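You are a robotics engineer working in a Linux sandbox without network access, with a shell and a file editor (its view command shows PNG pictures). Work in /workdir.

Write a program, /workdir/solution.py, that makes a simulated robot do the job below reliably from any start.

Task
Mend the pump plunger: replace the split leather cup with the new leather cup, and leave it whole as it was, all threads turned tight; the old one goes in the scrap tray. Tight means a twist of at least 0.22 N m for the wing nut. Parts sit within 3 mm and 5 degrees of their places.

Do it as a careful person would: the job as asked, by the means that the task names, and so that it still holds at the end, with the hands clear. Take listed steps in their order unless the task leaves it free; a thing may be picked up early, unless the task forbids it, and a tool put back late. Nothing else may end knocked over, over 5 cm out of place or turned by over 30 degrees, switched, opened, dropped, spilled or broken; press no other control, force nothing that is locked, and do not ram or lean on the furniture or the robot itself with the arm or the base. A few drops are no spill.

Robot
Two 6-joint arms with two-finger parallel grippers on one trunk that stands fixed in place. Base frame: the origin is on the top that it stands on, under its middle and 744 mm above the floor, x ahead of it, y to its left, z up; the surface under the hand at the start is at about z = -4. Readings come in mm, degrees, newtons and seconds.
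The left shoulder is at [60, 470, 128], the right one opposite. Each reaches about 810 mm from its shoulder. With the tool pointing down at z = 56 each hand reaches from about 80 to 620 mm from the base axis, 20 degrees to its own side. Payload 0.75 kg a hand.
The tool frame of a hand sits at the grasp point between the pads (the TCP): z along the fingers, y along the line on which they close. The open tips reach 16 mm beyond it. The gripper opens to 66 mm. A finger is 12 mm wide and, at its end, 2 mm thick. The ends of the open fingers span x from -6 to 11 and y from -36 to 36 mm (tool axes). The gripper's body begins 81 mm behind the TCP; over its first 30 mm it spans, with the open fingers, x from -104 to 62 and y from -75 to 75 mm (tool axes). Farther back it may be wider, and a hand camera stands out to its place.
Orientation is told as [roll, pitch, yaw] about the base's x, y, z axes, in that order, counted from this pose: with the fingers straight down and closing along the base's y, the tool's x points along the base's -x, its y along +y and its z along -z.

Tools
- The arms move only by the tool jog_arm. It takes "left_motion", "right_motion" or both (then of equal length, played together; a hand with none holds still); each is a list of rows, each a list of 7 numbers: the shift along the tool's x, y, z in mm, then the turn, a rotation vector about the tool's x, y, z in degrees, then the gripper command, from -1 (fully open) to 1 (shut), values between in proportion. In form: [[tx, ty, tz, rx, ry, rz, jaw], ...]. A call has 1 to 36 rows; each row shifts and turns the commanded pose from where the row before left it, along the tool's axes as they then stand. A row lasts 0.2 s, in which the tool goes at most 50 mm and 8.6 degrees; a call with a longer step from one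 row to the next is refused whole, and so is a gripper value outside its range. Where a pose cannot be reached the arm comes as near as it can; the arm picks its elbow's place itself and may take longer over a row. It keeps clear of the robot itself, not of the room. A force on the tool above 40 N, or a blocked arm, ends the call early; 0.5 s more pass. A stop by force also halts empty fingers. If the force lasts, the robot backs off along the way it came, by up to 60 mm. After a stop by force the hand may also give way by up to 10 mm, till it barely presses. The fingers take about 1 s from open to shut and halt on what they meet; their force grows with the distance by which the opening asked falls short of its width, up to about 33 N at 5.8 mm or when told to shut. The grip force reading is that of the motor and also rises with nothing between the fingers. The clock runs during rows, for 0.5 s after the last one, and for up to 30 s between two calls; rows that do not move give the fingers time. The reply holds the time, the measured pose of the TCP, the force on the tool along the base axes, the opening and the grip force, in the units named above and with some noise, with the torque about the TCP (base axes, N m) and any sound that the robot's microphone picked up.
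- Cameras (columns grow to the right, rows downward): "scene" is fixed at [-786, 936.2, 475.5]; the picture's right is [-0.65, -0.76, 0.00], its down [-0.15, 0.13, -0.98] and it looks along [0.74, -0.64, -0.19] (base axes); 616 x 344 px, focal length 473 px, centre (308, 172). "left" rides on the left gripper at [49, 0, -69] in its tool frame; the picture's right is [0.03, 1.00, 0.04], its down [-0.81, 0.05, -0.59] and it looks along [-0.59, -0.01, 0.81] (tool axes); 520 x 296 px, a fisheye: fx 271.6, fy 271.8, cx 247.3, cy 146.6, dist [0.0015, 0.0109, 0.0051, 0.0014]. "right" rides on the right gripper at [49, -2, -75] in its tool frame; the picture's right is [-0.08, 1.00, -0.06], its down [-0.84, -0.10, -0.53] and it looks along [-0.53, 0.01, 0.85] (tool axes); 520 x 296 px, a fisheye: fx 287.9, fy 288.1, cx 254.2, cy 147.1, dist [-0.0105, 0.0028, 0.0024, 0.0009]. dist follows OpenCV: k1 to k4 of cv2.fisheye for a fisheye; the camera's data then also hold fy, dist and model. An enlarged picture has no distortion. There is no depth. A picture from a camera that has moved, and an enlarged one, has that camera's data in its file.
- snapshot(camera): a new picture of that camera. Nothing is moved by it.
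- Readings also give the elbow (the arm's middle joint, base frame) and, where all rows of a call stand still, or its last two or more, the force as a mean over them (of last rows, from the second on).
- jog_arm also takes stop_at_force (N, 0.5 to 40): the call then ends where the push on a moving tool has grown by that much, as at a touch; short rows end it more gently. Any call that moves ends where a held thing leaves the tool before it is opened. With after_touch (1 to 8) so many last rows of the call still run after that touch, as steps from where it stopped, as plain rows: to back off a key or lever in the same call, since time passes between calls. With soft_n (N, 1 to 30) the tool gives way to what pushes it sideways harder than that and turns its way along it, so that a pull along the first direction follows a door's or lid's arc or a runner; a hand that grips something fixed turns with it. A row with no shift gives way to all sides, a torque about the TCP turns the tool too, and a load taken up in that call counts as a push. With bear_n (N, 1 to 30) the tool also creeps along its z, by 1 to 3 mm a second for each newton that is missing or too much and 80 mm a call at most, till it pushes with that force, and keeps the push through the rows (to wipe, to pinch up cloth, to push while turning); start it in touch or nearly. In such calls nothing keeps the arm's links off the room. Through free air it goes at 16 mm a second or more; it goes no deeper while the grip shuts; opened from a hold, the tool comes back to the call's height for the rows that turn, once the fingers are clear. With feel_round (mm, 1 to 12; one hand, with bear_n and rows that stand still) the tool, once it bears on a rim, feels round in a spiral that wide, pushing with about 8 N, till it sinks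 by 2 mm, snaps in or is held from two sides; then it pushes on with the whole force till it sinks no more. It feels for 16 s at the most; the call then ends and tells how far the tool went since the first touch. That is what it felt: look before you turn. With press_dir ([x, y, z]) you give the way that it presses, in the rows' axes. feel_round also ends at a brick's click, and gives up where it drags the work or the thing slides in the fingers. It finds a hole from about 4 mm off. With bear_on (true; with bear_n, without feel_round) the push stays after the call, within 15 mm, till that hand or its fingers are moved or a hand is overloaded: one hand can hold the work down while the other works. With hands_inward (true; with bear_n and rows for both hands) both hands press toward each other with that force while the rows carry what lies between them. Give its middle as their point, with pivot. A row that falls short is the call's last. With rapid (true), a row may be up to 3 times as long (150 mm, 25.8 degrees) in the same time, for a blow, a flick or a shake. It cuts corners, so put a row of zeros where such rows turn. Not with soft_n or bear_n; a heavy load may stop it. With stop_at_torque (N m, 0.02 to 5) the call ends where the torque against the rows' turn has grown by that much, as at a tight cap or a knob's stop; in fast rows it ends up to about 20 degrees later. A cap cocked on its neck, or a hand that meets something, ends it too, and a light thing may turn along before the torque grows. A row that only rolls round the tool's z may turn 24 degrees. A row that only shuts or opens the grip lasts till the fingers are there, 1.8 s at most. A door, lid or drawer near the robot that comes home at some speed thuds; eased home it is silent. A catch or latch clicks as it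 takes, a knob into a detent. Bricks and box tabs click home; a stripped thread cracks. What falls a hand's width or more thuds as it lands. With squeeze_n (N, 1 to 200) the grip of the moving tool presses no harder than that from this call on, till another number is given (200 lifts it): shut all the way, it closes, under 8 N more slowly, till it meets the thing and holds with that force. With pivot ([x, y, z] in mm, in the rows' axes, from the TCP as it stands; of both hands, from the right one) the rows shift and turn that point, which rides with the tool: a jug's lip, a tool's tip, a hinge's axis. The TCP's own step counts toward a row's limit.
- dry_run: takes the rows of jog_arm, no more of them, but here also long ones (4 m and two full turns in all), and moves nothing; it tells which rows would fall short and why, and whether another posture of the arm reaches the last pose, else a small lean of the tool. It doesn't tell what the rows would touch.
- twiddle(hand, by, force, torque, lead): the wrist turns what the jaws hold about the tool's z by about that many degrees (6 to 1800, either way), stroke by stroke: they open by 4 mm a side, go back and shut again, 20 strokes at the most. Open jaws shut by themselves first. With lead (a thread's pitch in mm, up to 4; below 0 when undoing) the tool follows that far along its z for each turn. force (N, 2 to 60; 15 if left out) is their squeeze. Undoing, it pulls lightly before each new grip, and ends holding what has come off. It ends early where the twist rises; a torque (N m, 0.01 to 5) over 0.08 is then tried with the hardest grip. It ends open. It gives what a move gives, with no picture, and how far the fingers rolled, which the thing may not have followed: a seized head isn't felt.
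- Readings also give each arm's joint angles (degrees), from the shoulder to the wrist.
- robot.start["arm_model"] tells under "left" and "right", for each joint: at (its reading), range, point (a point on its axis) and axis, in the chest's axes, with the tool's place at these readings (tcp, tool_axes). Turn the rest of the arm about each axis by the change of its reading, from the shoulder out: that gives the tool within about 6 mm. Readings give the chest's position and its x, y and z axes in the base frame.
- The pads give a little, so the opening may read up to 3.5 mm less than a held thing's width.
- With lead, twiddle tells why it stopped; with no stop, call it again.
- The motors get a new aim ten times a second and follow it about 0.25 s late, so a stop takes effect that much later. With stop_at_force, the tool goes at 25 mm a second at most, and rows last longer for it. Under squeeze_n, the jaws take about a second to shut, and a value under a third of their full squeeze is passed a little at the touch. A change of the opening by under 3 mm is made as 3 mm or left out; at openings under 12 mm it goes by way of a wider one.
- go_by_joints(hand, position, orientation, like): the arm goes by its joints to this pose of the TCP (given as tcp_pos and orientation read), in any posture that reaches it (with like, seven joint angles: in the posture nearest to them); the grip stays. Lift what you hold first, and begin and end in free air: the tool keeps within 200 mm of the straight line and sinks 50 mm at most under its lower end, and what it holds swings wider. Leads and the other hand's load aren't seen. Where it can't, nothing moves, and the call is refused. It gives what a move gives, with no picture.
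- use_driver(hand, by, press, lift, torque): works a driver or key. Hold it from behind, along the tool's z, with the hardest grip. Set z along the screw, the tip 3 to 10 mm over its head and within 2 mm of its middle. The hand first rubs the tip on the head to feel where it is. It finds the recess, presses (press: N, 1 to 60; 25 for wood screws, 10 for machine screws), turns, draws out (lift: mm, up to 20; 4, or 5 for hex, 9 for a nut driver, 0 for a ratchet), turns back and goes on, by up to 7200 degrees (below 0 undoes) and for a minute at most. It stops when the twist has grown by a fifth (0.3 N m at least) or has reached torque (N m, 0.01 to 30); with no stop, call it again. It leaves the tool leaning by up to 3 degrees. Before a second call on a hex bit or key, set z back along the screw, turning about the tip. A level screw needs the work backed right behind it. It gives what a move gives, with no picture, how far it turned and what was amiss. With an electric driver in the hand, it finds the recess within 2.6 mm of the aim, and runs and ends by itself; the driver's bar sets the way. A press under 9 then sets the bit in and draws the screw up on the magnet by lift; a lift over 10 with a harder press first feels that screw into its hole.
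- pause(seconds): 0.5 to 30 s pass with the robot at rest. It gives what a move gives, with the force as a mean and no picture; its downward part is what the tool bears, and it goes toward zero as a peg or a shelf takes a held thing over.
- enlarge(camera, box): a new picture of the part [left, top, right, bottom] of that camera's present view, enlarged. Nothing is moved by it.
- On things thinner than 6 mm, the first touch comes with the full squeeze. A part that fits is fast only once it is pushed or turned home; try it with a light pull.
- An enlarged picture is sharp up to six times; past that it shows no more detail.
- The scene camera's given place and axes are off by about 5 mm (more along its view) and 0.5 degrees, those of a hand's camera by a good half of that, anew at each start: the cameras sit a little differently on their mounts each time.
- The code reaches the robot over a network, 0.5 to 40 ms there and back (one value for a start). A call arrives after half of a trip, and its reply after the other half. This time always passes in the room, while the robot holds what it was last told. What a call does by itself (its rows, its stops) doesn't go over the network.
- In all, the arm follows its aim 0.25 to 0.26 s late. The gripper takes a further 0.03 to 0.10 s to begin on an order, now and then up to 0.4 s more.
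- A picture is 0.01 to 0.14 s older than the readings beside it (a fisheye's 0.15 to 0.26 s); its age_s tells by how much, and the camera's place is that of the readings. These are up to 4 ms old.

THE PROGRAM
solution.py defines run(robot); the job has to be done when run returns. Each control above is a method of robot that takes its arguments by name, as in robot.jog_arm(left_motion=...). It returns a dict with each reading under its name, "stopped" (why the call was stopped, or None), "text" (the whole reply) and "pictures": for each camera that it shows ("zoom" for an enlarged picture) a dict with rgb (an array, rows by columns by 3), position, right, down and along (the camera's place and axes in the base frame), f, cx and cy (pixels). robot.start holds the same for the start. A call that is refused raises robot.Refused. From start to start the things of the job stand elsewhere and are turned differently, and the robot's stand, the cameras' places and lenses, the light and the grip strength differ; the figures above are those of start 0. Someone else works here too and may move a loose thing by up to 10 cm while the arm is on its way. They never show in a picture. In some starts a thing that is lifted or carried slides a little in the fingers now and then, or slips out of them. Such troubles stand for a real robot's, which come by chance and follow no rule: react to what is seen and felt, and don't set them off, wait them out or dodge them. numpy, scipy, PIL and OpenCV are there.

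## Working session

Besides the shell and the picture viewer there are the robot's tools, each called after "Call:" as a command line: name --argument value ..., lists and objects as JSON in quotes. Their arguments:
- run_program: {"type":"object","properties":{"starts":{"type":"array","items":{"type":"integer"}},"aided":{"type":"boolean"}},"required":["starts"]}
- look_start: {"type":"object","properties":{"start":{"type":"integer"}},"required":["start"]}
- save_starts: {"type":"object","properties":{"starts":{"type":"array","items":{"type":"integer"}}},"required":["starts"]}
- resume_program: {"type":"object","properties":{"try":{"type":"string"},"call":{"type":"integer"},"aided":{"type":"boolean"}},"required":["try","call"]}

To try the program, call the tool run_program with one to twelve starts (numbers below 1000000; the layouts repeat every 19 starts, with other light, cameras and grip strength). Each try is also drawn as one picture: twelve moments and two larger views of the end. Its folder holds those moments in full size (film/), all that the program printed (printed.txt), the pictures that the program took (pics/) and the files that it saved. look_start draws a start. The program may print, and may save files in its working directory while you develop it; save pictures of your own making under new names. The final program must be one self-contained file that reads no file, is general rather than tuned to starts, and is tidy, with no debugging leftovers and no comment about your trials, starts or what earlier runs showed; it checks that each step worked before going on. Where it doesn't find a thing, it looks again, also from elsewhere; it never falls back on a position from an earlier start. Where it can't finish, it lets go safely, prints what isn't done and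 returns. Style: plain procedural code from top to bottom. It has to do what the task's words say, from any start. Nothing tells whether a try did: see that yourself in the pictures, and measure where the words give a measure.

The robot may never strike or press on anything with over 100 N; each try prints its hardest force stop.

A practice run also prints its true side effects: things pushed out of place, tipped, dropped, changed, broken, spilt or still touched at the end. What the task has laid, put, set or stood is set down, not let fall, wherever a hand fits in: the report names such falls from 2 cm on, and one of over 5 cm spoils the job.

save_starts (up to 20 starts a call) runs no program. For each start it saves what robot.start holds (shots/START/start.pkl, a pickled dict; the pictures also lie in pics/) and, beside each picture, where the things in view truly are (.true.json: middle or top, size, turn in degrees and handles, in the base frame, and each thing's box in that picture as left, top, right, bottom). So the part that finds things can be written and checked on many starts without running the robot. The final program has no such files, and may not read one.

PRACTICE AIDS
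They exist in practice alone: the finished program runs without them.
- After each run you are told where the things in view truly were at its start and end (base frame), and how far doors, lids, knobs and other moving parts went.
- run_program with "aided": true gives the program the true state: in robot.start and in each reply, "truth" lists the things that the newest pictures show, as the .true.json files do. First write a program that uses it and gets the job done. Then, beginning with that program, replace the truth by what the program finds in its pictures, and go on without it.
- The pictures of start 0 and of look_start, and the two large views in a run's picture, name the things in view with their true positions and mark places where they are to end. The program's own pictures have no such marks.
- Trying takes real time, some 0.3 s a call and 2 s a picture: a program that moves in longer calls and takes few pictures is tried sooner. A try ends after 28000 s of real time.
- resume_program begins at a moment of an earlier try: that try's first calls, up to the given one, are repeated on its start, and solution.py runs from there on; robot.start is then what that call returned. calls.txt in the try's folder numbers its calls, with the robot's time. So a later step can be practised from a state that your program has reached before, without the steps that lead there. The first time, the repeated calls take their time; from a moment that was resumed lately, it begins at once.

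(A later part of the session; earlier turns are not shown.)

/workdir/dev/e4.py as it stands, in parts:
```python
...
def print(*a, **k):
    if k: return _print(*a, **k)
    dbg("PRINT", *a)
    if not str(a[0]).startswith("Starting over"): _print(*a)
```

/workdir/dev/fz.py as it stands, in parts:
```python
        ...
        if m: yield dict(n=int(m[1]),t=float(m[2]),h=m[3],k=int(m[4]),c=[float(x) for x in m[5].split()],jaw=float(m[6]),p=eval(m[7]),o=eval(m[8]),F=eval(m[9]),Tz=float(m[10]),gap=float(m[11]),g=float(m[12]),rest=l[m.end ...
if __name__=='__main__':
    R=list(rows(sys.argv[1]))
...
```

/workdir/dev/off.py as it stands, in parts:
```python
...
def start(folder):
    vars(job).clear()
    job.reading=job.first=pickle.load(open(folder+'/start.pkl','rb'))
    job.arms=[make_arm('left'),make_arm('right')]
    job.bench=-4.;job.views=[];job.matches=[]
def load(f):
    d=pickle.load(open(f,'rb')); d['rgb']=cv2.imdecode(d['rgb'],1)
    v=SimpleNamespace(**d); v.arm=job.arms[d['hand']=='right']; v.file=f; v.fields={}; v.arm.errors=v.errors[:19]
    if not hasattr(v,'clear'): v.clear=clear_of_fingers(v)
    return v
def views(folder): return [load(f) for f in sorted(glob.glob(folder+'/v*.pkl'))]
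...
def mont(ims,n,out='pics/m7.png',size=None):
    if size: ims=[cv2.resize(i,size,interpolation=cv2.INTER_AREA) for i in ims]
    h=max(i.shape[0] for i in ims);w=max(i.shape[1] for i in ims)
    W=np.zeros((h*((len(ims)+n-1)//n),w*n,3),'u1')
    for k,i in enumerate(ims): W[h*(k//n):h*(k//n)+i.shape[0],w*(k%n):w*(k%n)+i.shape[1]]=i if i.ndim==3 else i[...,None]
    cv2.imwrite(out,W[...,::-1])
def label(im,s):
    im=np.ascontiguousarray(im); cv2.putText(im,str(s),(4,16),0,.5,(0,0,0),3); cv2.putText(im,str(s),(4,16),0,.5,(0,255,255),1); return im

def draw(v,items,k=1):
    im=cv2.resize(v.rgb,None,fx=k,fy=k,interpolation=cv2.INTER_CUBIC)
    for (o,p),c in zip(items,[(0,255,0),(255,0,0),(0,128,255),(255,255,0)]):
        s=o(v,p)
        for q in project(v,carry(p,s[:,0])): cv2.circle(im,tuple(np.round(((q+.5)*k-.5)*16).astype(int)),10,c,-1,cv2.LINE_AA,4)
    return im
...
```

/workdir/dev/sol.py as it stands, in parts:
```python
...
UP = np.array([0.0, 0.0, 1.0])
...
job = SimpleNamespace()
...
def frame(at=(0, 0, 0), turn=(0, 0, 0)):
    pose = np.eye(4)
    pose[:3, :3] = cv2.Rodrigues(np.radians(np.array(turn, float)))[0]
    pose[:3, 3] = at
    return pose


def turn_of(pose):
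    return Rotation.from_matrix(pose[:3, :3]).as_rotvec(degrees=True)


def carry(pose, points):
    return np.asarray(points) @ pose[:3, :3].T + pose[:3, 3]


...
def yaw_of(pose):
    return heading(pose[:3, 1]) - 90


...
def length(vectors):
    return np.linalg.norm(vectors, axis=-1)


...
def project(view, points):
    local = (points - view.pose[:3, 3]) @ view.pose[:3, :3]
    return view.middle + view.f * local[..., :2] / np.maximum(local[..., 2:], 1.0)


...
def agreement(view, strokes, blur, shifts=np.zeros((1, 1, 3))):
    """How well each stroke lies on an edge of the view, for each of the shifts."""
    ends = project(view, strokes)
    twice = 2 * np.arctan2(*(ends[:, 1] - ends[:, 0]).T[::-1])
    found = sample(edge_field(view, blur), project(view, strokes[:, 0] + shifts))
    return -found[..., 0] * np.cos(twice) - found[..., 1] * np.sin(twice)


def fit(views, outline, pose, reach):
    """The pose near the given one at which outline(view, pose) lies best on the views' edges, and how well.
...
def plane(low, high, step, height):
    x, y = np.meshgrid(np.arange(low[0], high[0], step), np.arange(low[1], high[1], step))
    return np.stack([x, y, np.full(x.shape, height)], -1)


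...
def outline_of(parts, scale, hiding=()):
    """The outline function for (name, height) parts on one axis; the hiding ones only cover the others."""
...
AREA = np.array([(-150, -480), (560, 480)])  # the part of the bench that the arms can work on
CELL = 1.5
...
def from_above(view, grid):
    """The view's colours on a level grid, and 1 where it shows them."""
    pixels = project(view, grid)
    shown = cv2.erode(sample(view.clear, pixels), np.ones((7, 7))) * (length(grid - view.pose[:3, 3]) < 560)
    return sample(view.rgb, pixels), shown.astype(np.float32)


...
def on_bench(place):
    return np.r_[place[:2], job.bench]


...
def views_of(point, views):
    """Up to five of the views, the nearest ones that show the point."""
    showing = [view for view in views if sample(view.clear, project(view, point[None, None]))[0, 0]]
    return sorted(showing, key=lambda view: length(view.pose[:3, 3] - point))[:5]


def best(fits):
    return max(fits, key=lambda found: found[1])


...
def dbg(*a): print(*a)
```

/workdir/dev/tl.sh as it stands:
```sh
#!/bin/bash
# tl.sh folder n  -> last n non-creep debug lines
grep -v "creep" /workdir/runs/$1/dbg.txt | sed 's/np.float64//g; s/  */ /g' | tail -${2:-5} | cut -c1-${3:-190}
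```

Call:
run_program --starts '[82,83,84,85,86,87,88,89,90,91,92,93]' --aided true

```text
start 82: the program ran to its end; ended at 598 s after 500 calls; force stops 0; side effects: pl cup1 on the floor; pl split was dropped, not set down; pl follower was dropped, not set down; picture: runs/038_start82/film.png
truly, at the start (base frame, mm): leather cup middle [167.0, -2.0, 88.0], turned 85.0 degrees; leather cup middle [215.0, -165.0, 3.0], turned 67.0 degrees; brass follower middle [167.0, -2.0, 125.0], turned 85.0 degrees; steel collar middle [167.0, -2.0, 137.0], turned 85.0 degrees; wing nut middle [167.0, -2.0, 156.0], turned 176.0 degrees; split leather cup middle [167.0, -2.0, 110.0], turned 85.0 degrees; scrap top [160.0, 170.0, -1.0], turned 62.0 degrees; scrap tray middle [160.0, 170.0, 8.0], turned 62.0 degrees
truly, at the end (base frame, mm): leather cup middle [1178.0, 688.0, -737.0], turned -130.0 degrees; brass spacer middle [142.0, -69.0, 11.0], turned -144.0 degrees; leather cup middle [215.0, -165.0, 3.0], turned 67.0 degrees; brass follower middle [35.0, -138.0, 3.0], turned 82.0 degrees; steel collar middle [157.0, -100.0, 0.0], turned 79.0 degrees; wing nut middle [132.0, -165.0, 6.0], turned -14.0 degrees; split leather cup middle [154.0, -307.0, 3.0], turned 83.0 degrees; scrap top [160.0, 170.0, -1.0], turned 62.0 degrees; scrap tray middle [160.0, 170.0, 8.0], turned 62.0 degrees

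start 83: the program ran to its end; ended at 623 s after 516 calls; force stops 0; side effects: pl split was dropped, not set down; pl cup1 was dropped, not set down; picture: runs/038_start83/film.png
truly, at the start (base frame, mm): leather cup middle [295.0, 11.0, 92.0], turned -88.0 degrees; brass spacer middle [295.0, 11.0, 108.0], turned -88.0 degrees; leather cup middle [356.0, 128.0, 5.0], turned -139.0 degrees; brass follower middle [295.0, 11.0, 129.0], turned -88.0 degrees; steel collar middle [295.0, 11.0, 141.0], turned -88.0 degrees; wing nut middle [295.0, 11.0, 159.0], turned -53.0 degrees; split leather cup middle [295.0, 11.0, 113.0], turned -88.0 degrees; scrap top [250.0, -158.0, 2.0], turned -89.0 degrees; scrap tray middle [250.0, -158.0, 11.0], turned -89.0 degrees; plunger leaflet middle [575.0, 47.0, 123.0], turned -84.0 degrees
truly, at the end (base frame, mm): leather cup middle [192.0, 5.0, 5.0], turned -79.0 degrees; brass spacer middle [192.0, 170.0, 6.0], turned -139.0 degrees; leather cup middle [368.0, 132.0, 5.0], turned -141.0 degrees; brass follower middle [308.0, 150.0, 5.0], turned 9.0 degrees; steel collar middle [121.0, 260.0, 2.0], turned 72.0 degrees; wing nut middle [241.0, 320.0, 6.0], turned -80.0 degrees; split leather cup middle [286.0, 94.0, 5.0], turned -94.0 degrees; scrap top [250.0, -158.0, 2.0], turned -89.0 degrees; scrap tray middle [250.0, -158.0, 11.0], turned -89.0 degrees

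start 84: the program ran to its end; ended at 727 s after 589 calls; force stops 0; side effects: pl split was dropped, not set down; pl follower was dropped, not set down; picture: runs/038_start84/film.png
truly, at the start (base frame, mm): leather cup middle [286.0, 231.0, 2.0], turned -9.0 degrees; leather cup middle [276.0, 25.0, 105.0], turned -88.0 degrees; brass follower middle [276.0, 25.0, 120.0], turned -88.0 degrees; steel collar middle [276.0, 25.0, 132.0], turned -88.0 degrees; wing nut middle [276.0, 25.0, 147.0], turned 128.0 degrees; split leather cup middle [276.0, 25.0, 84.0], turned -88.0 degrees; scrap top [253.0, -235.0, -1.0], turned -106.0 degrees; scrap tray middle [253.0, -235.0, 9.0], turned -106.0 degrees; plunger leaflet middle [556.0, 55.0, 127.0], turned -80.0 degrees
truly, at the end (base frame, mm):

start 85: the program ran to its end; ended at 634 s after 509 calls; force stops 0; side effects: pl split was dropped, not set down; pl collar was dropped, not set down; picture: runs/038_start85/film.png
truly, at the start (base frame, mm): leather cup middle [218.0, 75.0, 86.0], turned -89.0 degrees; leather cup middle [244.0, 192.0, -2.0], turned 93.0 degrees; brass follower middle [218.0, 75.0, 124.0], turned -89.0 degrees; steel collar middle [218.0, 75.0, 137.0], turned -89.0 degrees; wing nut middle [218.0, 75.0, 153.0], turned -11.0 degrees; split leather cup middle [218.0, 75.0, 108.0], turned -89.0 degrees; scrap top [158.0, -166.0, -6.0], turned -54.0 degrees; plunger leaflet middle [509.0, 213.0, 129.0], turned -98.0 degrees
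truly, at the end (base frame, mm): leather cup middle [246.0, 456.0, -2.0], turned 50.0 degrees; brass spacer middle [108.0, 171.0, -1.0], turned -88.0 degrees; leather cup middle [244.0, 192.0, -2.0], turned 93.0 degrees; brass follower middle [111.0, 123.0, -2.0], turned -90.0 degrees; steel collar middle [136.0, 268.0, -5.0], turned -96.0 degrees; wing nut middle [197.0, 320.0, -1.0], turned 78.0 degrees; split leather cup middle [277.0, 333.0, -2.0], turned -92.0 degrees; scrap top [158.0, -166.0, -6.0], turned -54.0 degrees; plunger leaflet middle [509.0, 213.0, 129.0], turned -98.0 degrees; scrap tray middle [158.0, -166.0, 2.0], turned -54.0 degrees

start 86: the program ran to its end; ended at 593 s after 492 calls; force stops 0; side effects: pl split was dropped, not set down; pl cup1 was dropped, not set down; picture: runs/038_start86/film.png
truly, at the start (base frame, mm): leather cup middle [270.0, 193.0, 0.0], turned 141.0 degrees; leather cup middle [180.0, 42.0, 103.0], turned -83.0 degrees; brass follower middle [180.0, 42.0, 118.0], turned -83.0 degrees; steel collar middle [180.0, 42.0, 130.0], turned -83.0 degrees; wing nut middle [180.0, 42.0, 146.0], turned 46.0 degrees; split leather cup middle [180.0, 42.0, 83.0], turned -83.0 degrees; scrap top [96.0, -214.0, -4.0], turned -118.0 degrees; plunger leaflet middle [443.0, 103.0, 122.0], turned -86.0 degrees; scrap tray middle [96.0, -214.0, 5.0], turned -118.0 degrees
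truly, at the end (base frame, mm): leather cup middle [270.0, 193.0, 0.0], turned 141.0 degrees; brass spacer middle [213.0, 273.0, 1.0], turned -71.0 degrees; leather cup middle [-3.0, 199.0, 0.0], turned -80.0 degrees; brass follower middle [58.0, 177.0, 0.0], turned 61.0 degrees; steel collar middle [140.0, 375.0, -4.0], turned -36.0 degrees; wing nut middle [147.0, 230.0, 3.0], turned -128.0 degrees; split leather cup middle [187.0, 208.0, 0.0], turned -135.0 degrees; scrap top [96.0, -214.0, -4.0], turned -118.0 degrees; scrap tray middle [96.0, -214.0, 5.0], turned -118.0 degrees; plunger leaflet middle [443.0, 103.0, 122.0], turned -86.0 degrees

start 87: the program ran to its end; ended at 405 s after 320 calls; force stops 0; side effects: pl cup1 is still touched; pl collar was dropped, not set down; picture: runs/038_start87/film.png
truly, at the start (base frame, mm): leather cup middle [183.0, 56.0, 3.0], turned 49.0 degrees; brass spacer middle [265.0, 163.0, 115.0], turned -84.0 degrees; leather cup middle [265.0, 163.0, 120.0], turned -84.0 degrees; brass follower middle [265.0, 163.0, 137.0], turned -84.0 degrees; steel collar middle [265.0, 163.0, 150.0], turned -84.0 degrees; wing nut middle [265.0, 163.0, 169.0], turned -77.0 degrees; split leather cup middle [265.0, 163.0, 97.0], turned -84.0 degrees; scrap top [313.0, -134.0, -2.0], turned -60.0 degrees; plunger leaflet middle [554.0, 250.0, 134.0], turned -99.0 degrees
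truly, at the end (base frame, mm): leather cup middle [183.0, 56.0, 3.0], turned 49.0 degrees; brass spacer middle [265.0, 163.0, 115.0], turned -84.0 degrees; leather cup middle [266.0, 163.0, 187.0], turned -83.0 degrees; brass follower middle [176.0, 133.0, 3.0], turned 93.0 degrees; steel collar middle [259.0, 251.0, -1.0], turned -100.0 degrees; wing nut middle [230.0, 444.0, 7.0], turned -109.0 degrees; split leather cup middle [265.0, 163.0, 97.0], turned -84.0 degrees; scrap top [313.0, -134.0, -2.0], turned -60.0 degrees; plunger leaflet middle [554.0, 250.0, 134.0], turned -99.0 degrees; scrap tray middle [313.0, -134.0, 7.0], turned -60.0 degrees
^^^
  File "solution.py", line 795, in check_hold
    raise Stuck(f"the {part.name} does not sit in the fingers as it should")
<run_path>.Stuck: the upper cup does not sit in the fingers as it should

start 88: the program ran to its end; ended at 667 s after 536 calls; force stops 0; side effects: pl split was dropped, not set down; pl follower was dropped, not set down; picture: runs/038_start88/film.png
truly, at the start (base frame, mm): leather cup middle [261.0, 8.0, 97.0], turned -95.0 degrees; leather cup middle [304.0, 105.0, 5.0], turned 139.0 degrees; brass follower middle [261.0, 8.0, 137.0], turned -95.0 degrees; steel collar middle [261.0, 8.0, 150.0], turned -95.0 degrees; wing nut middle [261.0, 8.0, 169.0], turned 100.0 degrees; split leather cup middle [261.0, 8.0, 120.0], turned -95.0 degrees; scrap top [158.0, -144.0, 0.0], turned -112.0 degrees; scrap tray middle [158.0, -144.0, 8.0], turned -112.0 degrees; plunger leaflet middle [533.0, 78.0, 133.0], turned -91.0 degrees
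truly, at the end (base frame, mm):

start 89: the program ran to its end; ended at 340 s after 219 calls; force stops 0; side effects: pl nut is still touched; picture: runs/038_start89/film.png
truly, at the start (base frame, mm): leather cup middle [120.0, 89.0, 85.0], turned -93.0 degrees; leather cup middle [18.0, 181.0, 4.0], turned -17.0 degrees; brass follower middle [120.0, 89.0, 121.0], turned -93.0 degrees; steel collar middle [120.0, 89.0, 132.0], turned -93.0 degrees; wing nut middle [120.0, 89.0, 147.0], turned -93.0 degrees; split leather cup middle [120.0, 89.0, 106.0], turned -93.0 degrees; scrap top [164.0, -215.0, 0.0], turned -104.0 degrees; plunger leaflet middle [320.0, 88.0, 121.0], turned -82.0 degrees; shed mug middle [540.0, -540.0, 48.0], turned 11.0 degrees; scrap tray middle [164.0, -215.0, 8.0], turned -104.0 degrees
truly, at the end (base frame, mm): leather cup middle [120.0, 89.0, 86.0], turned -93.0 degrees; brass spacer middle [120.0, 89.0, 101.0], turned -93.0 degrees; leather cup middle [18.0, 181.0, 4.0], turned -17.0 degrees; brass follower middle [120.0, 89.0, 121.0], turned -93.0 degrees; steel collar middle [120.0, 89.0, 133.0], turned -93.0 degrees; wing nut middle [120.0, 91.0, 159.0], turned 178.0 degrees; split leather cup middle [120.0, 89.0, 106.0], turned -93.0 degrees; scrap top [164.0, -215.0, 0.0], turned -104.0 degrees; plunger leaflet middle [320.0, 88.0, 121.0], turned -82.0 degrees; scrap tray middle [164.0, -215.0, 8.0], turned -104.0 degrees; shed mug middle [540.0, -540.0, 48.0], turned 11.0 degrees
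^^^^
  File "solution.py", line 795, in check_hold
    raise Stuck(f"the {part.name} does not sit in the fingers as it should")
<run_path>.Stuck: the wing nut does not sit in the fingers as it should

start 90: the program ran to its end; ended at 777 s after 631 calls; force stops 0; side effects: pl split was dropped, not set down; pl collar was dropped, not set down; picture: runs/038_start90/film.png
truly, at the start (base frame, mm): leather cup middle [261.0, 42.0, 85.0], turned -90.0 degrees; brass spacer middle [261.0, 42.0, 101.0], turned -90.0 degrees; leather cup middle [311.0, 125.0, 3.0], turned -17.0 degrees; brass follower middle [261.0, 42.0, 120.0], turned -90.0 degrees; steel collar middle [261.0, 42.0, 132.0], turned -90.0 degrees; wing nut middle [261.0, 42.0, 148.0], turned -12.0 degrees; split leather cup middle [261.0, 42.0, 105.0], turned -90.0 degrees; scrap top [127.0, -130.0, -1.0], turned -118.0 degrees; plunger leaflet middle [502.0, -79.0, 127.0], turned -87.0 degrees; scrap tray middle [127.0, -130.0, 7.0], turned -118.0 degrees
truly, at the end (base frame, mm): leather cup middle [197.0, 461.0, 3.0], turned -174.0 degrees; brass spacer middle [139.0, 73.0, 4.0], turned 40.0 degrees; leather cup middle [370.0, 95.0, 3.0], turned -37.0 degrees; brass follower middle [283.0, 120.0, 3.0], turned 115.0 degrees; steel collar middle [136.0, 284.0, -1.0], turned -116.0 degrees; wing nut middle [230.0, 122.0, 3.0], turned -22.0 degrees; split leather cup middle [166.0, 132.0, 3.0], turned 49.0 degrees; scrap top [127.0, -130.0, -1.0], turned -118.0 degrees; scrap tray middle [127.0, -130.0, 7.0], turned -118.0 degrees

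start 91: the program ran to its end; ended at 697 s after 566 calls; force stops 0; side effects: pl split was dropped, not set down; pl cup1 was dropped, not set down; picture: runs/038_start91/film.png
truly, at the start (base frame, mm): leather cup middle [108.0, -71.0, 93.0], turned 89.0 degrees; brass spacer middle [108.0, -71.0, 110.0], turned 89.0 degrees; leather cup middle [9.0, -146.0, 4.0], turned 107.0 degrees; brass follower middle [108.0, -71.0, 131.0], turned 89.0 degrees; steel collar middle [108.0, -71.0, 144.0], turned 89.0 degrees; wing nut middle [108.0, -71.0, 160.0], turned 89.0 degrees; split leather cup middle [108.0, -71.0, 115.0], turned 89.0 degrees; scrap top [193.0, 135.0, 1.0], turned 100.0 degrees
truly, at the end (base frame, mm):

start 92: the program ran to its end; ended at 603 s after 495 calls; force stops 0; side effects: pl split was dropped, not set down; pl follower was dropped, not set down; picture: runs/038_start92/film.png
truly, at the start (base frame, mm): leather cup middle [142.0, 113.0, 3.0], turned -90.0 degrees; brass spacer middle [244.0, 147.0, 102.0], turned -91.0 degrees; leather cup middle [244.0, 147.0, 107.0], turned -91.0 degrees; brass follower middle [244.0, 147.0, 122.0], turned -91.0 degrees; steel collar middle [244.0, 147.0, 134.0], turned -91.0 degrees; wing nut middle [244.0, 147.0, 151.0], turned -14.0 degrees; split leather cup middle [244.0, 147.0, 86.0], turned -91.0 degrees; scrap top [211.0, -141.0, -1.0], turned -80.0 degrees; plunger leaflet middle [505.0, 12.0, 132.0], turned -103.0 degrees
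truly, at the end (base frame, mm): leather cup middle [142.0, 113.0, 3.0], turned -90.0 degrees; brass spacer middle [315.0, 250.0, 4.0], turned -90.0 degrees; leather cup middle [61.0, 293.0, 3.0], turned -89.0 degrees; brass follower middle [99.0, 204.0, 3.0], turned -91.0 degrees; steel collar middle [239.0, 321.0, -1.0], turned -91.0 degrees; wing nut middle [221.0, 184.0, 20.0], turned 5.0 degrees; split leather cup middle [152.0, 176.0, 3.0], turned -89.0 degrees; scrap top [211.0, -141.0, -1.0], turned -80.0 degrees; scrap tray middle [211.0, -141.0, 7.0], turned -80.0 degrees

start 93: the program ran to its end; ended at 625 s after 501 calls; force stops 0; side effects: pl split was dropped, not set down; pl cup1 was dropped, not set down; picture: runs/038_start93/film.png
truly, at the start (base frame, mm): leather cup middle [246.0, 51.0, 93.0], turned -86.0 degrees; brass spacer middle [246.0, 51.0, 111.0], turned -86.0 degrees; leather cup middle [170.0, 154.0, 5.0], turned 145.0 degrees; brass follower middle [246.0, 51.0, 132.0], turned -86.0 degrees; steel collar middle [246.0, 51.0, 144.0], turned -86.0 degrees; wing nut middle [246.0, 51.0, 161.0], turned -158.0 degrees; split leather cup middle [246.0, 51.0, 116.0], turned -86.0 degrees; scrap top [302.0, -110.0, 1.0], turned -111.0 degrees; scrap tray middle [302.0, -110.0, 9.0], turned -111.0 degrees; plunger leaflet middle [491.0, -23.0, 127.0], turned -87.0 degrees
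truly, at the end (base frame, mm): leather cup middle [285.0, 153.0, 5.0], turned 4.0 degrees; brass spacer middle [66.0, 332.0, 6.0], turned 86.0 degrees; leather cup middle [170.0, 154.0, 5.0], turned 145.0 degrees; brass follower middle [229.0, 147.0, 5.0], turned -88.0 degrees; steel collar middle [160.0, 196.0, 2.0], turned -103.0 degrees; wing nut middle [339.0, 139.0, 9.0], turned -171.0 degrees; split leather cup middle [118.0, 123.0, 5.0], turned -89.0 degrees; scrap top [302.0, -110.0, 1.0], turned -111.0 degrees; scrap tray middle [302.0, -110.0, 9.0], turned -111.0 degrees
```

```bash
cd /workdir && cat > dev/t23.py <<'E'
from off import *
for f in sorted(glob.glob('runs/038_*')):
    d,n,t=pickle.load(open(f+'/state_dropped.pkl','rb'))
    print(f[-2:], len(d.get('T',[])), [(t['name'][-8:],t['tilt'],round(t['foot_top_z'][0]-d['bench']),round(t['centre'][2]-d['bench']),a,b) for t,a,b in d.get('rounds',[])])
E
python3 dev/t23.py; dev/tl.sh 038_start87 4 220;  dev/tl.sh 038_start89 6 220
```

```text
82 7 [('ther cup', 180, -741, -733, 486, 486), ('s spacer', 161, -4, 15, 486, 500)]
83 7 [('s spacer', 180, 0, 8, 477, 490), ('follower', 180, 0, 7, 490, 503), ('wing nut', 90, 0, 8, 503, 516)]
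84 6 []
85 7 [('ther cup', 180, -1, 7, 483, 493), ('wing nut', 90, -1, 8, 493, 509)]
86 7 [('s spacer', 180, -1, 8, 486, 492)]
87 0 []
88 7 [('ther cup', 0, 92, 100, 491, 507), ('s spacer', 0, 109, 118, 507, 523), ('ther cup', 1, 215, 224, 523, 536)]
89 0 []
90 7 [('l collar', 180, 0, 4, 606, 616), ('wing nut', 90, 0, 8, 616, 631)]
91 7 [('ther cup', 0, 88, 96, 500, 510), ('s spacer', 0, 104, 113, 510, 524), ('follower', 1, 209, 217, 524, 534), ('l collar', 42, -3, 12, 534, 546), ('wing nut', 90, -1, 8, 546, 556), ('ther cup', 0, 110, 118, 556, 566)]
92 7 [('wing nut', 55, 1, 24, 483, 495)]
93 7 [('ther cup', 180, 0, 8, 465, 476), ('wing nut', 180, 0, 12, 476, 488), ('s spacer', 180, 0, 9, 488, 501)]
[303 392] take_off upper cup
[305 394] hold upper cup [ 1.94 -0.11 21.97] 0.64 was [ 2.22 0. 21.32] tilt [ 0.64 0.14 -0. ] 0.65 gap 59.3 59.9
[320 405] hold upper cup [ 0.8 0.12 23.77] 0.39 was [ 1.94 -0.11 21.97] tilt [ 0.53 -1.19 -0. ] 0.41 gap 53.9 59.9
[320 405] STATE dropped 320
[209 332] nut [ 0.26 0.02 -0.17] [-0.08 1.18 6.84] 79.9 0.64 in tool [ 0.47 0.4 19.95]
[211 336] turned -179.4 True 38.9 [0.22, 0.12, 0.01]
[212 336] nut [0.23 0.02 0.17] [-0.25 -0.22 6.5 ] 87.3 0.68 in tool [-1.12 -0.7 20.1 ]
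[218 340] pull 5.7 [0.04 0.63 6.1 ] 0.37
[219 340] hold wing nut [-4.51 0.02 25.83] 0.39 was [ 0.4 0. 19.67] tilt [-1.71 2.42 -0. ] 0.43 gap 38.9 39.8
[219 340] STATE dropped 219
```

```bash
cd /workdir && cat > dev/t24.py <<'E'
from off import *
ims=[]
for f,ns in (('038_start87',[305,320]),('038_start89',[212,218,219])):
    start('runs/'+f)
    for n in ns: ims.append(label(load('runs/%s/v%04d.pkl'%(f,n)).rgb,n))
mont(ims,3,size=(400,400))
E
python3 dev/t24.py; grep "^3\(0[4-9]\|1[0-9]\) " runs/038_start87/moves.txt | cut -c1-170
```

```text
304 394.2 l 2 [0. 0. 0. 0. 0. 0.] 1.0 -> [262.2, 159.7, 134.0] [-3.0, -0.4, -52.6] F [1.5, -2.3, 6.9] Tz -0.04 gap 59.3 20.8
306 395.3 l 2 [ -2.6  -0.6 -13.1   0.1  -1.1   0.1] 1.0 -> [262.2, 159.6, 136.2] [-3.0, -0.2, -52.6] F [-3.2, 3.2, -6.1] Tz 0.01 gap 59.3 20.6
307 396.0 l 1 [ 0.1 -0.2 -8.1  0.  -0.5  0. ] 1.0 -> [262.6, 159.4, 139.5] [-3.0, -0.3, -52.6] F [-0.1, -1.4, -6.4] Tz 0.04 gap 59.3 20.9
308 396.7 l 1 [ 0.3 -0.2 -6.3  0.  -0.2  0. ] 1.0 -> [262.6, 159.7, 146.2] [-3.0, -0.3, -52.7] F [-0.4, -0.6, -7.7] Tz 0.04 gap 59.3 21.0
309 397.5 l 1 [ 0.1 -0.3 -5.8  0.  -0.1  0. ] 1.0 -> [262.9, 159.7, 151.6] [-3.0, -0.4, -52.7] F [-0.6, -0.3, -7.7] Tz 0.01 gap 59.3 21.3
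310 398.2 l 1 [ 0.2 -0.3 -5.5  0.  -0.1  0. ] 1.0 -> [263.0, 159.9, 157.6] [-3.1, -0.4, -52.7] F [-0.6, -1.5, -6.6] Tz 0.01 gap 59.3 20.9
311 398.9 l 1 [ 0.3 -0.5 -5.4 -0.  -0.1  0.1] 1.0 -> [262.3, 160.6, 162.6] [-3.1, -0.4, -52.8] F [0.1, -1.3, -6.8] Tz 0.0 gap 59.3 21.1
312 399.7 l 1 [-0.1 -0.4 -5.2 -0.  -0.   0. ] 1.0 -> [262.4, 160.3, 168.7] [-3.1, -1.0, -52.8] F [0.3, -0.9, -6.1] Tz 0.04 gap 59.3 20.8
313 400.4 l 1 [-0.1 -0.3 -5.  -0.   0.2  0. ] 1.0 -> [262.0, 160.5, 173.8] [-3.1, -0.6, -52.9] F [-0.5, -0.2, -6.6] Tz 0.0 gap 59.7 0.4
314 401.6 l 1 [-0.1 -0.3 -5.   0.   0.1  0. ] 1.0 -> [262.3, 160.3, 179.3] [-3.2, -0.8, -52.9] F [0.8, -1.4, -6.1] Tz 0.03 gap 53.9 19.6
315 402.4 l 1 [-0.1 -0.4 -5.  -0.   0.1  0. ] 1.0 -> [262.5, 160.4, 184.3] [-3.2, -0.6, -53.0] F [-0.7, 0.2, -6.2] Tz 0.02 gap 53.9 18.9
316 403.1 l 1 [-0.  -0.5 -5.  -0.   0.1  0. ] 1.0 -> [262.6, 160.3, 188.0] [-3.2, -0.5, -53.0] F [0.6, -0.5, -7.2] Tz 0.0 gap 53.9 19.1
317 403.8 l 1 [ 0.  -0.6 -5.  -0.   0.   0.1] 1.0 -> [262.4, 160.4, 192.5] [-3.2, -0.4, -53.0] F [1.6, -0.4, -6.7] Tz -0.03 gap 53.9 18.8
318 404.6 l 1 [-0.  -0.6 -4.7 -0.  -0.   0.1] 1.0 -> [262.2, 160.7, 196.9] [-3.2, -0.4, -53.0] F [1.2, 0.1, -6.9] Tz -0.05 gap 53.9 19.4
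319 405.3 l 1 [-0.1 -0.5 -2.7 -0.   0.   0.1] 1.0 -> [262.1, 159.7, 201.4] [-3.2, -0.6, -52.9] F [0.6, 1.1, -6.2] Tz -0.02 gap 53.9 19.5
```

View /workdir/pics/m7.png

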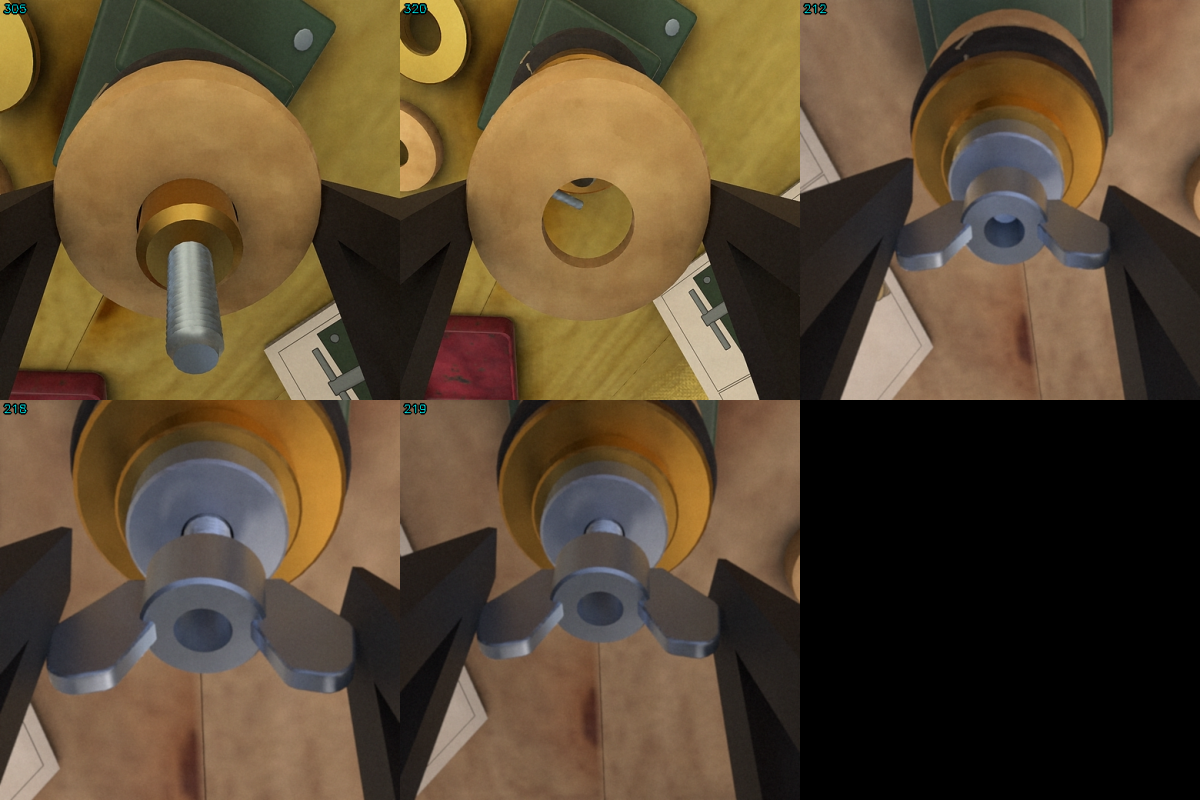

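```bash
cd /workdir
cat > dev/t24.py <<'E'
from off import *
f='runs/038_start89'; start(f); d,n,t=pickle.load(open(f+'/state_dropped.pkl','rb')); job.scale=d['scale']; job.foot=d['foot']
ims=[]
for n in (212,218,219):
    v=load(f+'/v%04d.pkl'%n); o=outline_of([('nut',0)],job.scale)
    p=frame(carry(v.tool,(0,0,20)),yaw_of(v.tool)*UP)
    a=fit([v],o,p,[8,2.5,9,0,0,12]); b=fit([v],o,p,[6,3,6,10,25,12])
    print([ (t['tilt'],t['centre']) for t in v.truth if t['name']=='wing nut'],a[1],b[1],turn_of(np.linalg.inv(p)@b[0]),turn_of(np.linalg.inv(p)@a[0]), a[0][:3,3]-p[:3,3], b[0][:3,3]-p[:3,3])
    ims.append(draw(v,[(o,a[0]),(o,b[0])]))
mont(ims,3)
E
python3 dev/t24.py
python3 - <<'E'
import glob,re
out=[]
for f in sorted(glob.glob('/workdir/runs/03[078]_*/dbg.txt')):
    L=open(f).read().split('\n')
    for i,l in enumerate(L):
        if 'take_off' in l:
            F=[]
            for m in L[i+2:i+9]:
                if 'creep' in m: F.append(float(m.split(',')[-1].strip(' ]')))
            if F: out.append((min(F),f[-10:-8],l.split('take_off')[1]))
out.sort(); print(len(out),out[:14])
E
```

```text
[(0, [120.0, 89.0, 153.0])] 0.6820602199286172 0.6808062706745434 [-0.44  0.06  9.04] [0.   0.   9.47] [ 0.91  1.05 -0.32] [ 1.    1.19 -0.57]
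[(8, [120.0, 91.0, 159.0])] 0.35798675643724664 0.7017525444925868 [0.02 7.26 9.44] [0.   0.   1.95] [ 1.13  4.35 -5.93] [ 0.37 -1.03  0.05]
[(8, [120.0, 91.0, 159.0])] 0.38899143250003576 0.6870211847632012 [ 1.05  7.79 10.6 ] [0. 0. 3.] [ 0.9   4.45 -5.74] [ 0.26 -1.02  0.13]
141 [(-11.5, '75', ' spacer'), (-11.1, '75', ' follower'), (-10.5, '56', ' spacer -1.0'), (-10.4, '56', ' follower 0.3'), (-10.4, '91', ' spacer'), (-10.2, '51', ' follower -0.2'), (-10.2, '79', ' follower'), (-10.2, '88', ' follower'), (-10.0, '69', ' follower 0.1'), (-10.0, '81', ' follower'), (-9.9, '88', ' spacer'), (-9.8, '81', ' collar'), (-9.7, '76', ' spacer'), (-9.6, '73', ' spacer')]
```

View /workdir/pics/m7.png

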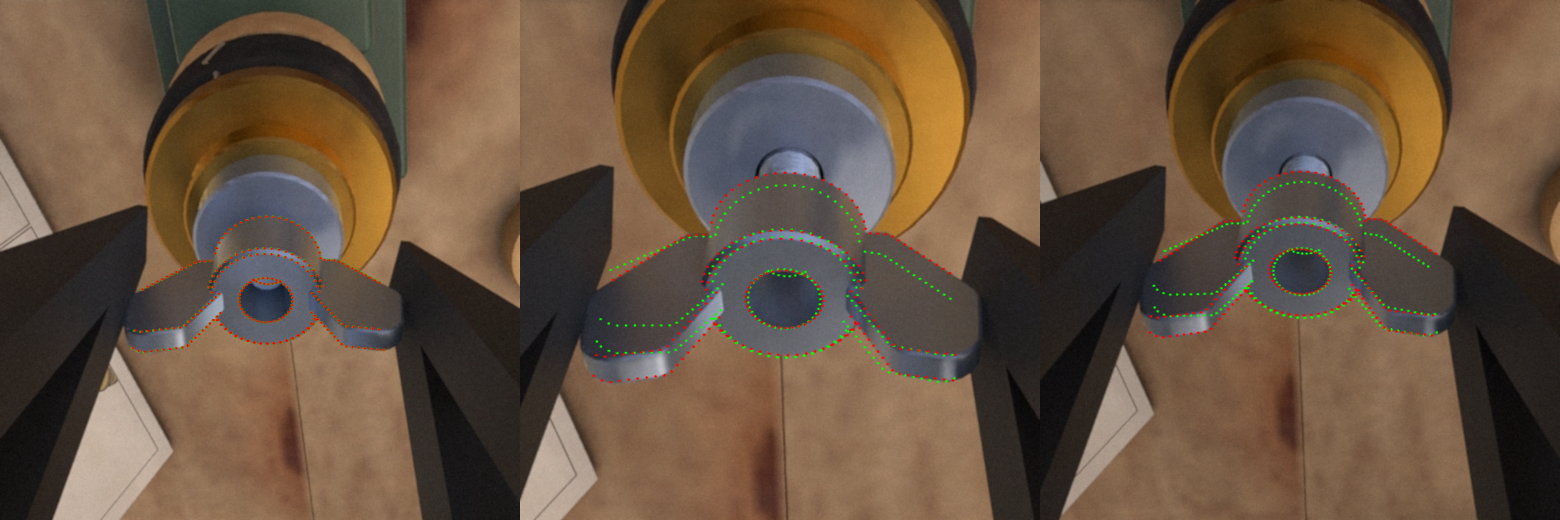

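```bash
cd /workdir && cat > dev/t25.py <<'E'
from off import *
def state(f,name='dropped'):
    start(f); d,n,t=pickle.load(open(f+'/state_%s.pkl'%name,'rb')); vars(job).update(d)
def changes(before, after):
    grid, shifts = plane(*AREA, CELL, job.bench + 5), []
    for pair in zip(before, after):
        (old, was_shown), (new, shown) = (from_above(view, grid) for view in pair)
        shift = np.log((cv2.blur(new, (3, 3)) + 10.0) / (cv2.blur(old, (3, 3)) + 10.0))
        both = was_shown * shown > 0
        shifts.append(np.ma.masked_array(length(shift - np.median(shift[both], 0)), ~both))
    change = cv2.GaussianBlur(np.minimum(np.ma.median(np.ma.array(shifts), 0).filled(0), 0.5), (0, 0), 5)
    return grid, change
if __name__=='__main__':
  ims=[]
  for s in sys.argv[1:]:
    f='runs/038_start'+s; state(f)
    fs=[x for x in sorted(glob.glob(f+'/v*.pkl')) if int(x[-8:-4])<=job.rounds[0][1]][-14:]
    A=[load(x) for x in fs]
    grid,c=changes(job.views[:14],A)
    im=cv2.cvtColor(np.uint8(c*500),cv2.COLOR_GRAY2RGB)
    for t in job.T:
        q=(np.array(t['centre'][:2])-AREA[0])/CELL; cv2.circle(im,tuple(q.astype(int)),25,(255,0,0),1); cv2.putText(im,t['name'].split()[-1][:4],tuple(q.astype(int)+20),0,.4,(0,255,0))
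    ims.append(label(im,s))
  mont(ims,3)
E
python3 dev/t25.py 82 83 85 90 92 93
```

```text
(no output)
```

View /workdir/pics/m7.png

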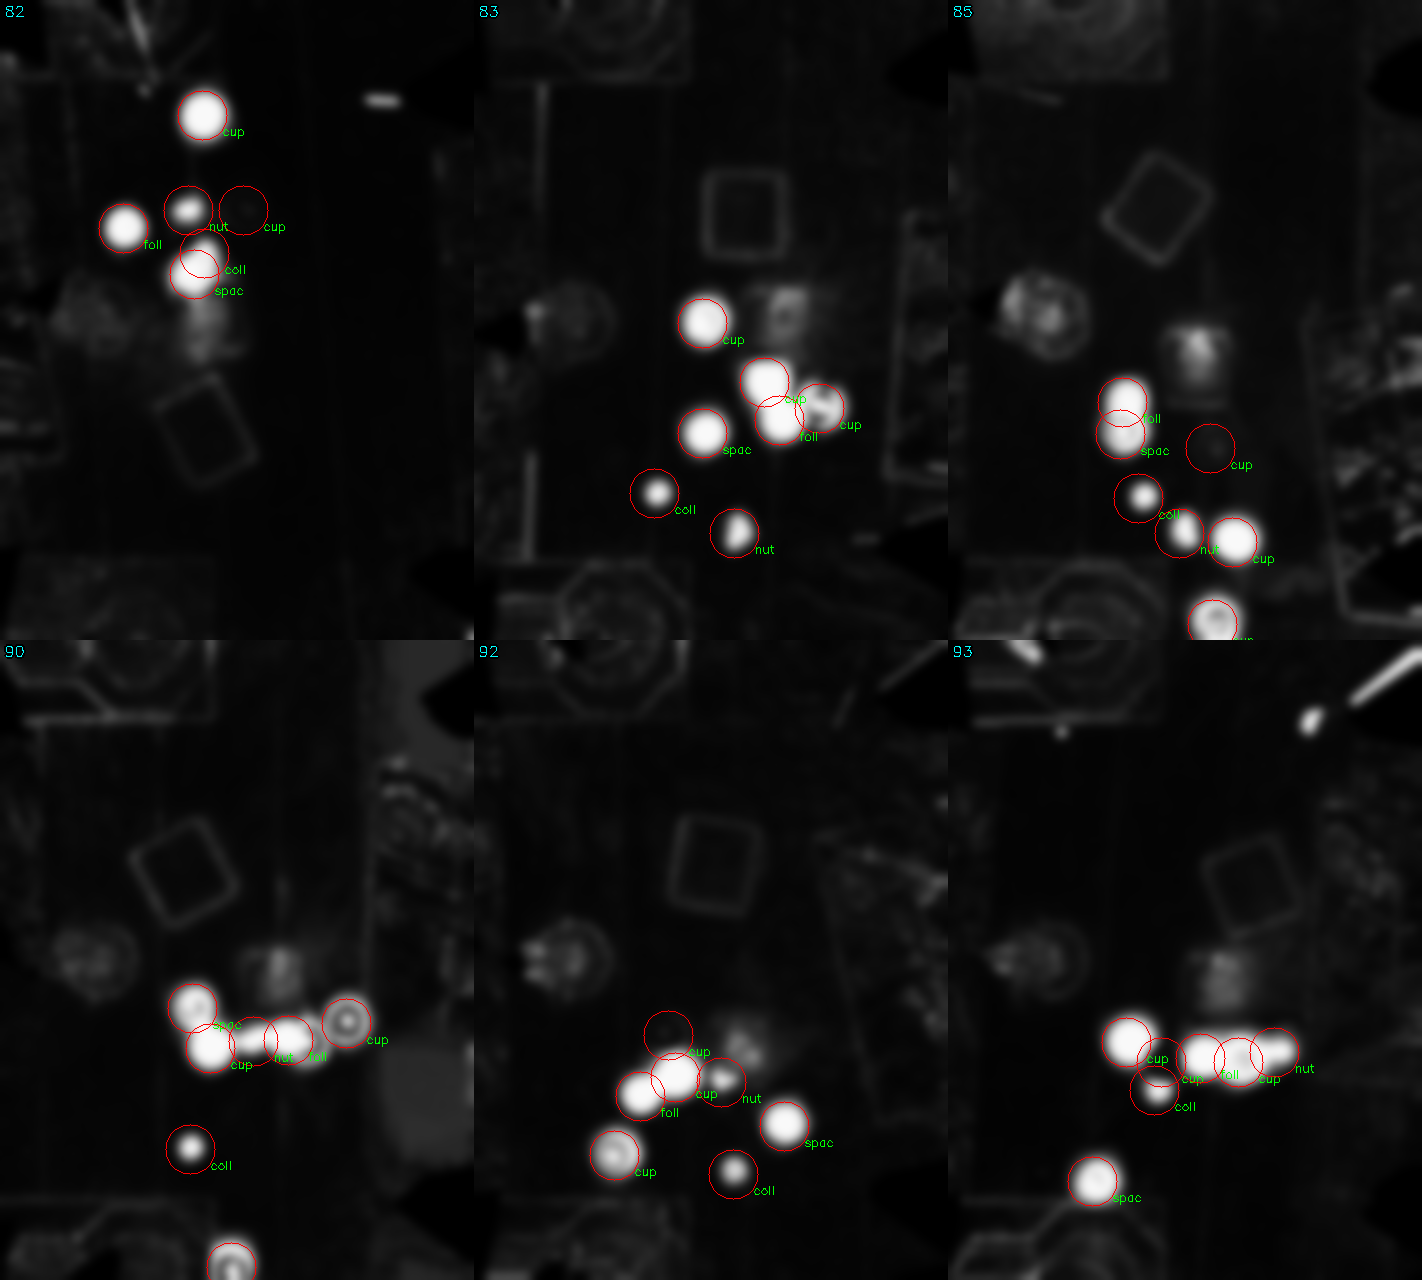

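```bash
cd /workdir && cat > dev/t26.py <<'E'
from t25 import *
def locate(part, views, spot, reach):
    outline = outline_of([(part.shape, 0)], job.scale)
    middle = frame(-8 * job.scale * UP)
    shifts = 3.0 * np.mgrid[-5:6, -5:6, -reach//3:reach//3+1].reshape(3, -1).T
    shifts = shifts[length(shifts[:, :2]) < 16, None]
    guesses = []
    for tilt in range(0, 181, 18):
        for yaw in np.arange(0, 360, 18 / (np.sin(np.radians(tilt)) + 0.01)):
            for spin in range(0, 180, 20) if part.shape == "nut" else [0]:
                pose = frame(spot, yaw * UP) @ frame(turn=(0, tilt, 0)) @ frame(turn=spin * UP) @ middle
                scores = np.hstack([agreement(view, carry(pose, outline(view, pose)[::4]), view.blur, shifts) for view in views]).mean(1)
                guesses.append((frame(shifts[scores.argmax(), 0]) @ pose, scores.max()))
    guesses.sort(key=lambda guess: -guess[1])
    fits=[fit(views, outline, pose, [5, 5, 5, 16, 16, 16 * (part.shape == "nut")]) for pose, _ in guesses[:12]]
    print('  ',[(round(tilt_of(f[0])),round(100*g[1]),round(100*f[1])) for f,g in zip(fits,guesses)])
    return best(fits)
def tilt_of(p): return np.degrees(np.arccos(np.clip(p[2,2],-1,1)))
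if __name__=='__main__':
  ims=[]; rng=np.random.default_rng(0)
  for s in sys.argv[1:]:
    f='runs/038_start'+s; state(f)
    for t,a,b in job.rounds:
        if not -20<t['centre'][2]<50: continue
        V=[load(x) for x in sorted(glob.glob(f+'/v*.pkl')) if a<int(x[-8:-4])<=b]
        spot=on_bench(np.array(t['centre'])+rng.uniform(-6,6,3))+20*UP
        V=views_of(spot,V)[:4]
        for v in V: v.blur=round(1.5*v.f/length(v.pose[:3,3]-spot),1)
        part=SimpleNamespace(shape=t['name'].split()[-1]); t0=time.time()
        p,sc=locate(part,V,spot,18)
        print(s,t['name'],t['tilt'],len(V),round(tilt_of(p)),round(sc,2),carry(p,t['size'][2]/2*UP)-t['centre'],round(time.time()-t0))
        v=V[0]; im=draw(v,[(outline_of([(part.shape,0)],job.scale),p)],2); q=(project(v,spot)*2).astype(int)
        ims.append(label(cv2.getRectSubPix(im,(300,300),(float(q[0]),float(q[1]))),'%s %s %d'%(s,part.shape,t['tilt'])))
  mont(ims,5)
E
python3 dev/t26.py 82 83 85 86 90 91 92 93
```

```text
   [(20, 67, 74), (161, 64, 74), (17, 63, 69), (155, 62, 66), (160, 61, 75), (26, 61, 70), (165, 61, 67), (158, 59, 64), (16, 59, 65), (19, 58, 74), (26, 58, 65), (24, 57, 73)]
82 brass spacer 161 4 160 0.75 [ 0.43 -1.58 -0.83] 3
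   [(1, 82, 83), (179, 80, 82), (6, 74, 80), (7, 74, 80), (177, 72, 80), (177, 72, 81), (9, 72, 78), (177, 71, 80), (177, 71, 81), (6, 71, 80), (176, 71, 80), (9, 70, 77)]
83 brass spacer 180 4 1 0.83 [2.31 0.76 1.36] 3
   [(178, 66, 73), (176, 66, 71), (176, 65, 72), (177, 62, 72), (177, 60, 72), (176, 59, 71), (177, 57, 71), (157, 55, 59), (159, 55, 61), (158, 55, 55), (160, 52, 58), (153, 52, 54)]
83 brass follower 180 4 178 0.73 [2.34 0.69 0.95] 5
   [(94, 55, 69), (91, 51, 66), (97, 50, 67), (91, 46, 67), (98, 43, 63), (85, 43, 66), (92, 42, 59), (101, 41, 48), (74, 41, 47), (91, 38, 47), (108, 38, 46), (100, 38, 57)]
83 wing nut 90 3 94 0.69 [2.5  0.06 1.11] 20
   [(179, 65, 66), (54, 59, 59), (154, 57, 56), (2, 57, 58), (48, 57, 56), (175, 56, 64), (177, 55, 66), (133, 54, 53), (65, 54, 56), (176, 54, 65), (18, 53, 53), (19, 53, 54)]
85 leather cup 180 2 177 0.66 [ 6.98 -1.85 -1.29] 2
   [(89, 48, 59), (92, 47, 61), (98, 45, 53), (85, 44, 56), (92, 44, 57), (81, 44, 54), (88, 43, 53), (90, 42, 53), (90, 42, 47), (80, 42, 55), (90, 41, 45), (103, 41, 52)]
85 wing nut 90 4 92 0.61 [ 6.46 -2.56  1.43] 25
   [(155, 67, 69), (179, 67, 72), (3, 67, 70), (8, 66, 64), (24, 64, 65), (155, 62, 70), (154, 62, 66), (178, 61, 69), (9, 61, 63), (157, 60, 64), (7, 60, 64), (27, 59, 60)]
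86 brass spacer 180 1 179 0.72 [ 8.99 -0.05 -4.95] 1
   [(3, 80, 82), (5, 80, 81), (7, 79, 82), (5, 78, 81), (6, 78, 83), (175, 77, 79), (5, 76, 85), (175, 75, 78), (172, 75, 79), (4, 73, 82), (4, 73, 84), (177, 71, 80)]
90 steel collar 180 3 5 0.85 [-1.55 -1.17  0.59] 2
   [(91, 59, 69), (90, 58, 68), (91, 52, 62), (90, 52, 66), (95, 46, 67), (80, 44, 56), (77, 44, 50), (78, 43, 55), (90, 41, 44), (95, 41, 63), (97, 41, 54), (99, 40, 56)]
90 wing nut 90 4 91 0.69 [-1.61 -1.63  0.73] 26
   [(157, 43, 40), (75, 43, 53), (149, 42, 39), (108, 42, 45), (161, 41, 39), (160, 40, 40), (175, 39, 40), (31, 37, 35), (150, 37, 40), (69, 37, 47), (165, 37, 39), (20, 36, 37)]
91 steel collar 42 4 75 0.53 [20.83  2.83 -8.66] 2
   [(91, 58, 61), (86, 58, 60), (86, 56, 59), (92, 56, 53), (87, 56, 58), (89, 56, 58), (92, 55, 56), (89, 55, 56), (94, 54, 53), (85, 53, 62), (83, 53, 59), (89, 53, 57)]
91 wing nut 90 1 85 0.62 [11.03 -4.83 24.79] 7
   [(55, 49, 55), (67, 37, 44), (65, 37, 46), (55, 37, 53), (66, 36, 46), (53, 35, 43), (79, 35, 39), (67, 35, 40), (54, 34, 39), (54, 34, 53), (70, 34, 34), (67, 33, 44)]
92 wing nut 55 3 55 0.55 [-0.52 -3.77 -0.23] 18
   [(179, 71, 80), (19, 70, 74), (7, 69, 72), (176, 67, 77), (177, 67, 77), (24, 67, 73), (176, 67, 76), (21, 66, 69), (176, 66, 76), (175, 66, 76), (175, 66, 76), (18, 65, 65)]
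93 leather cup 180 4 179 0.8 [ 3.3  -0.52 -0.23] 4
   [(177, 44, 49), (179, 43, 60), (177, 41, 55), (173, 40, 53), (177, 39, 46), (177, 38, 55), (174, 37, 52), (42, 37, 35), (169, 37, 46), (177, 37, 55), (24, 37, 36), (158, 35, 43)]
93 wing nut 180 4 179 0.6 [ 2.85 -1.34  0.37] 23
   [(0, 85, 86), (179, 82, 85), (5, 71, 81), (7, 71, 80), (7, 70, 78), (177, 70, 84), (5, 70, 81), (177, 69, 81), (174, 69, 82), (8, 68, 81), (176, 68, 83), (7, 68, 79)]
93 brass spacer 180 4 0 0.86 [3.68 0.46 0.81] 3
```

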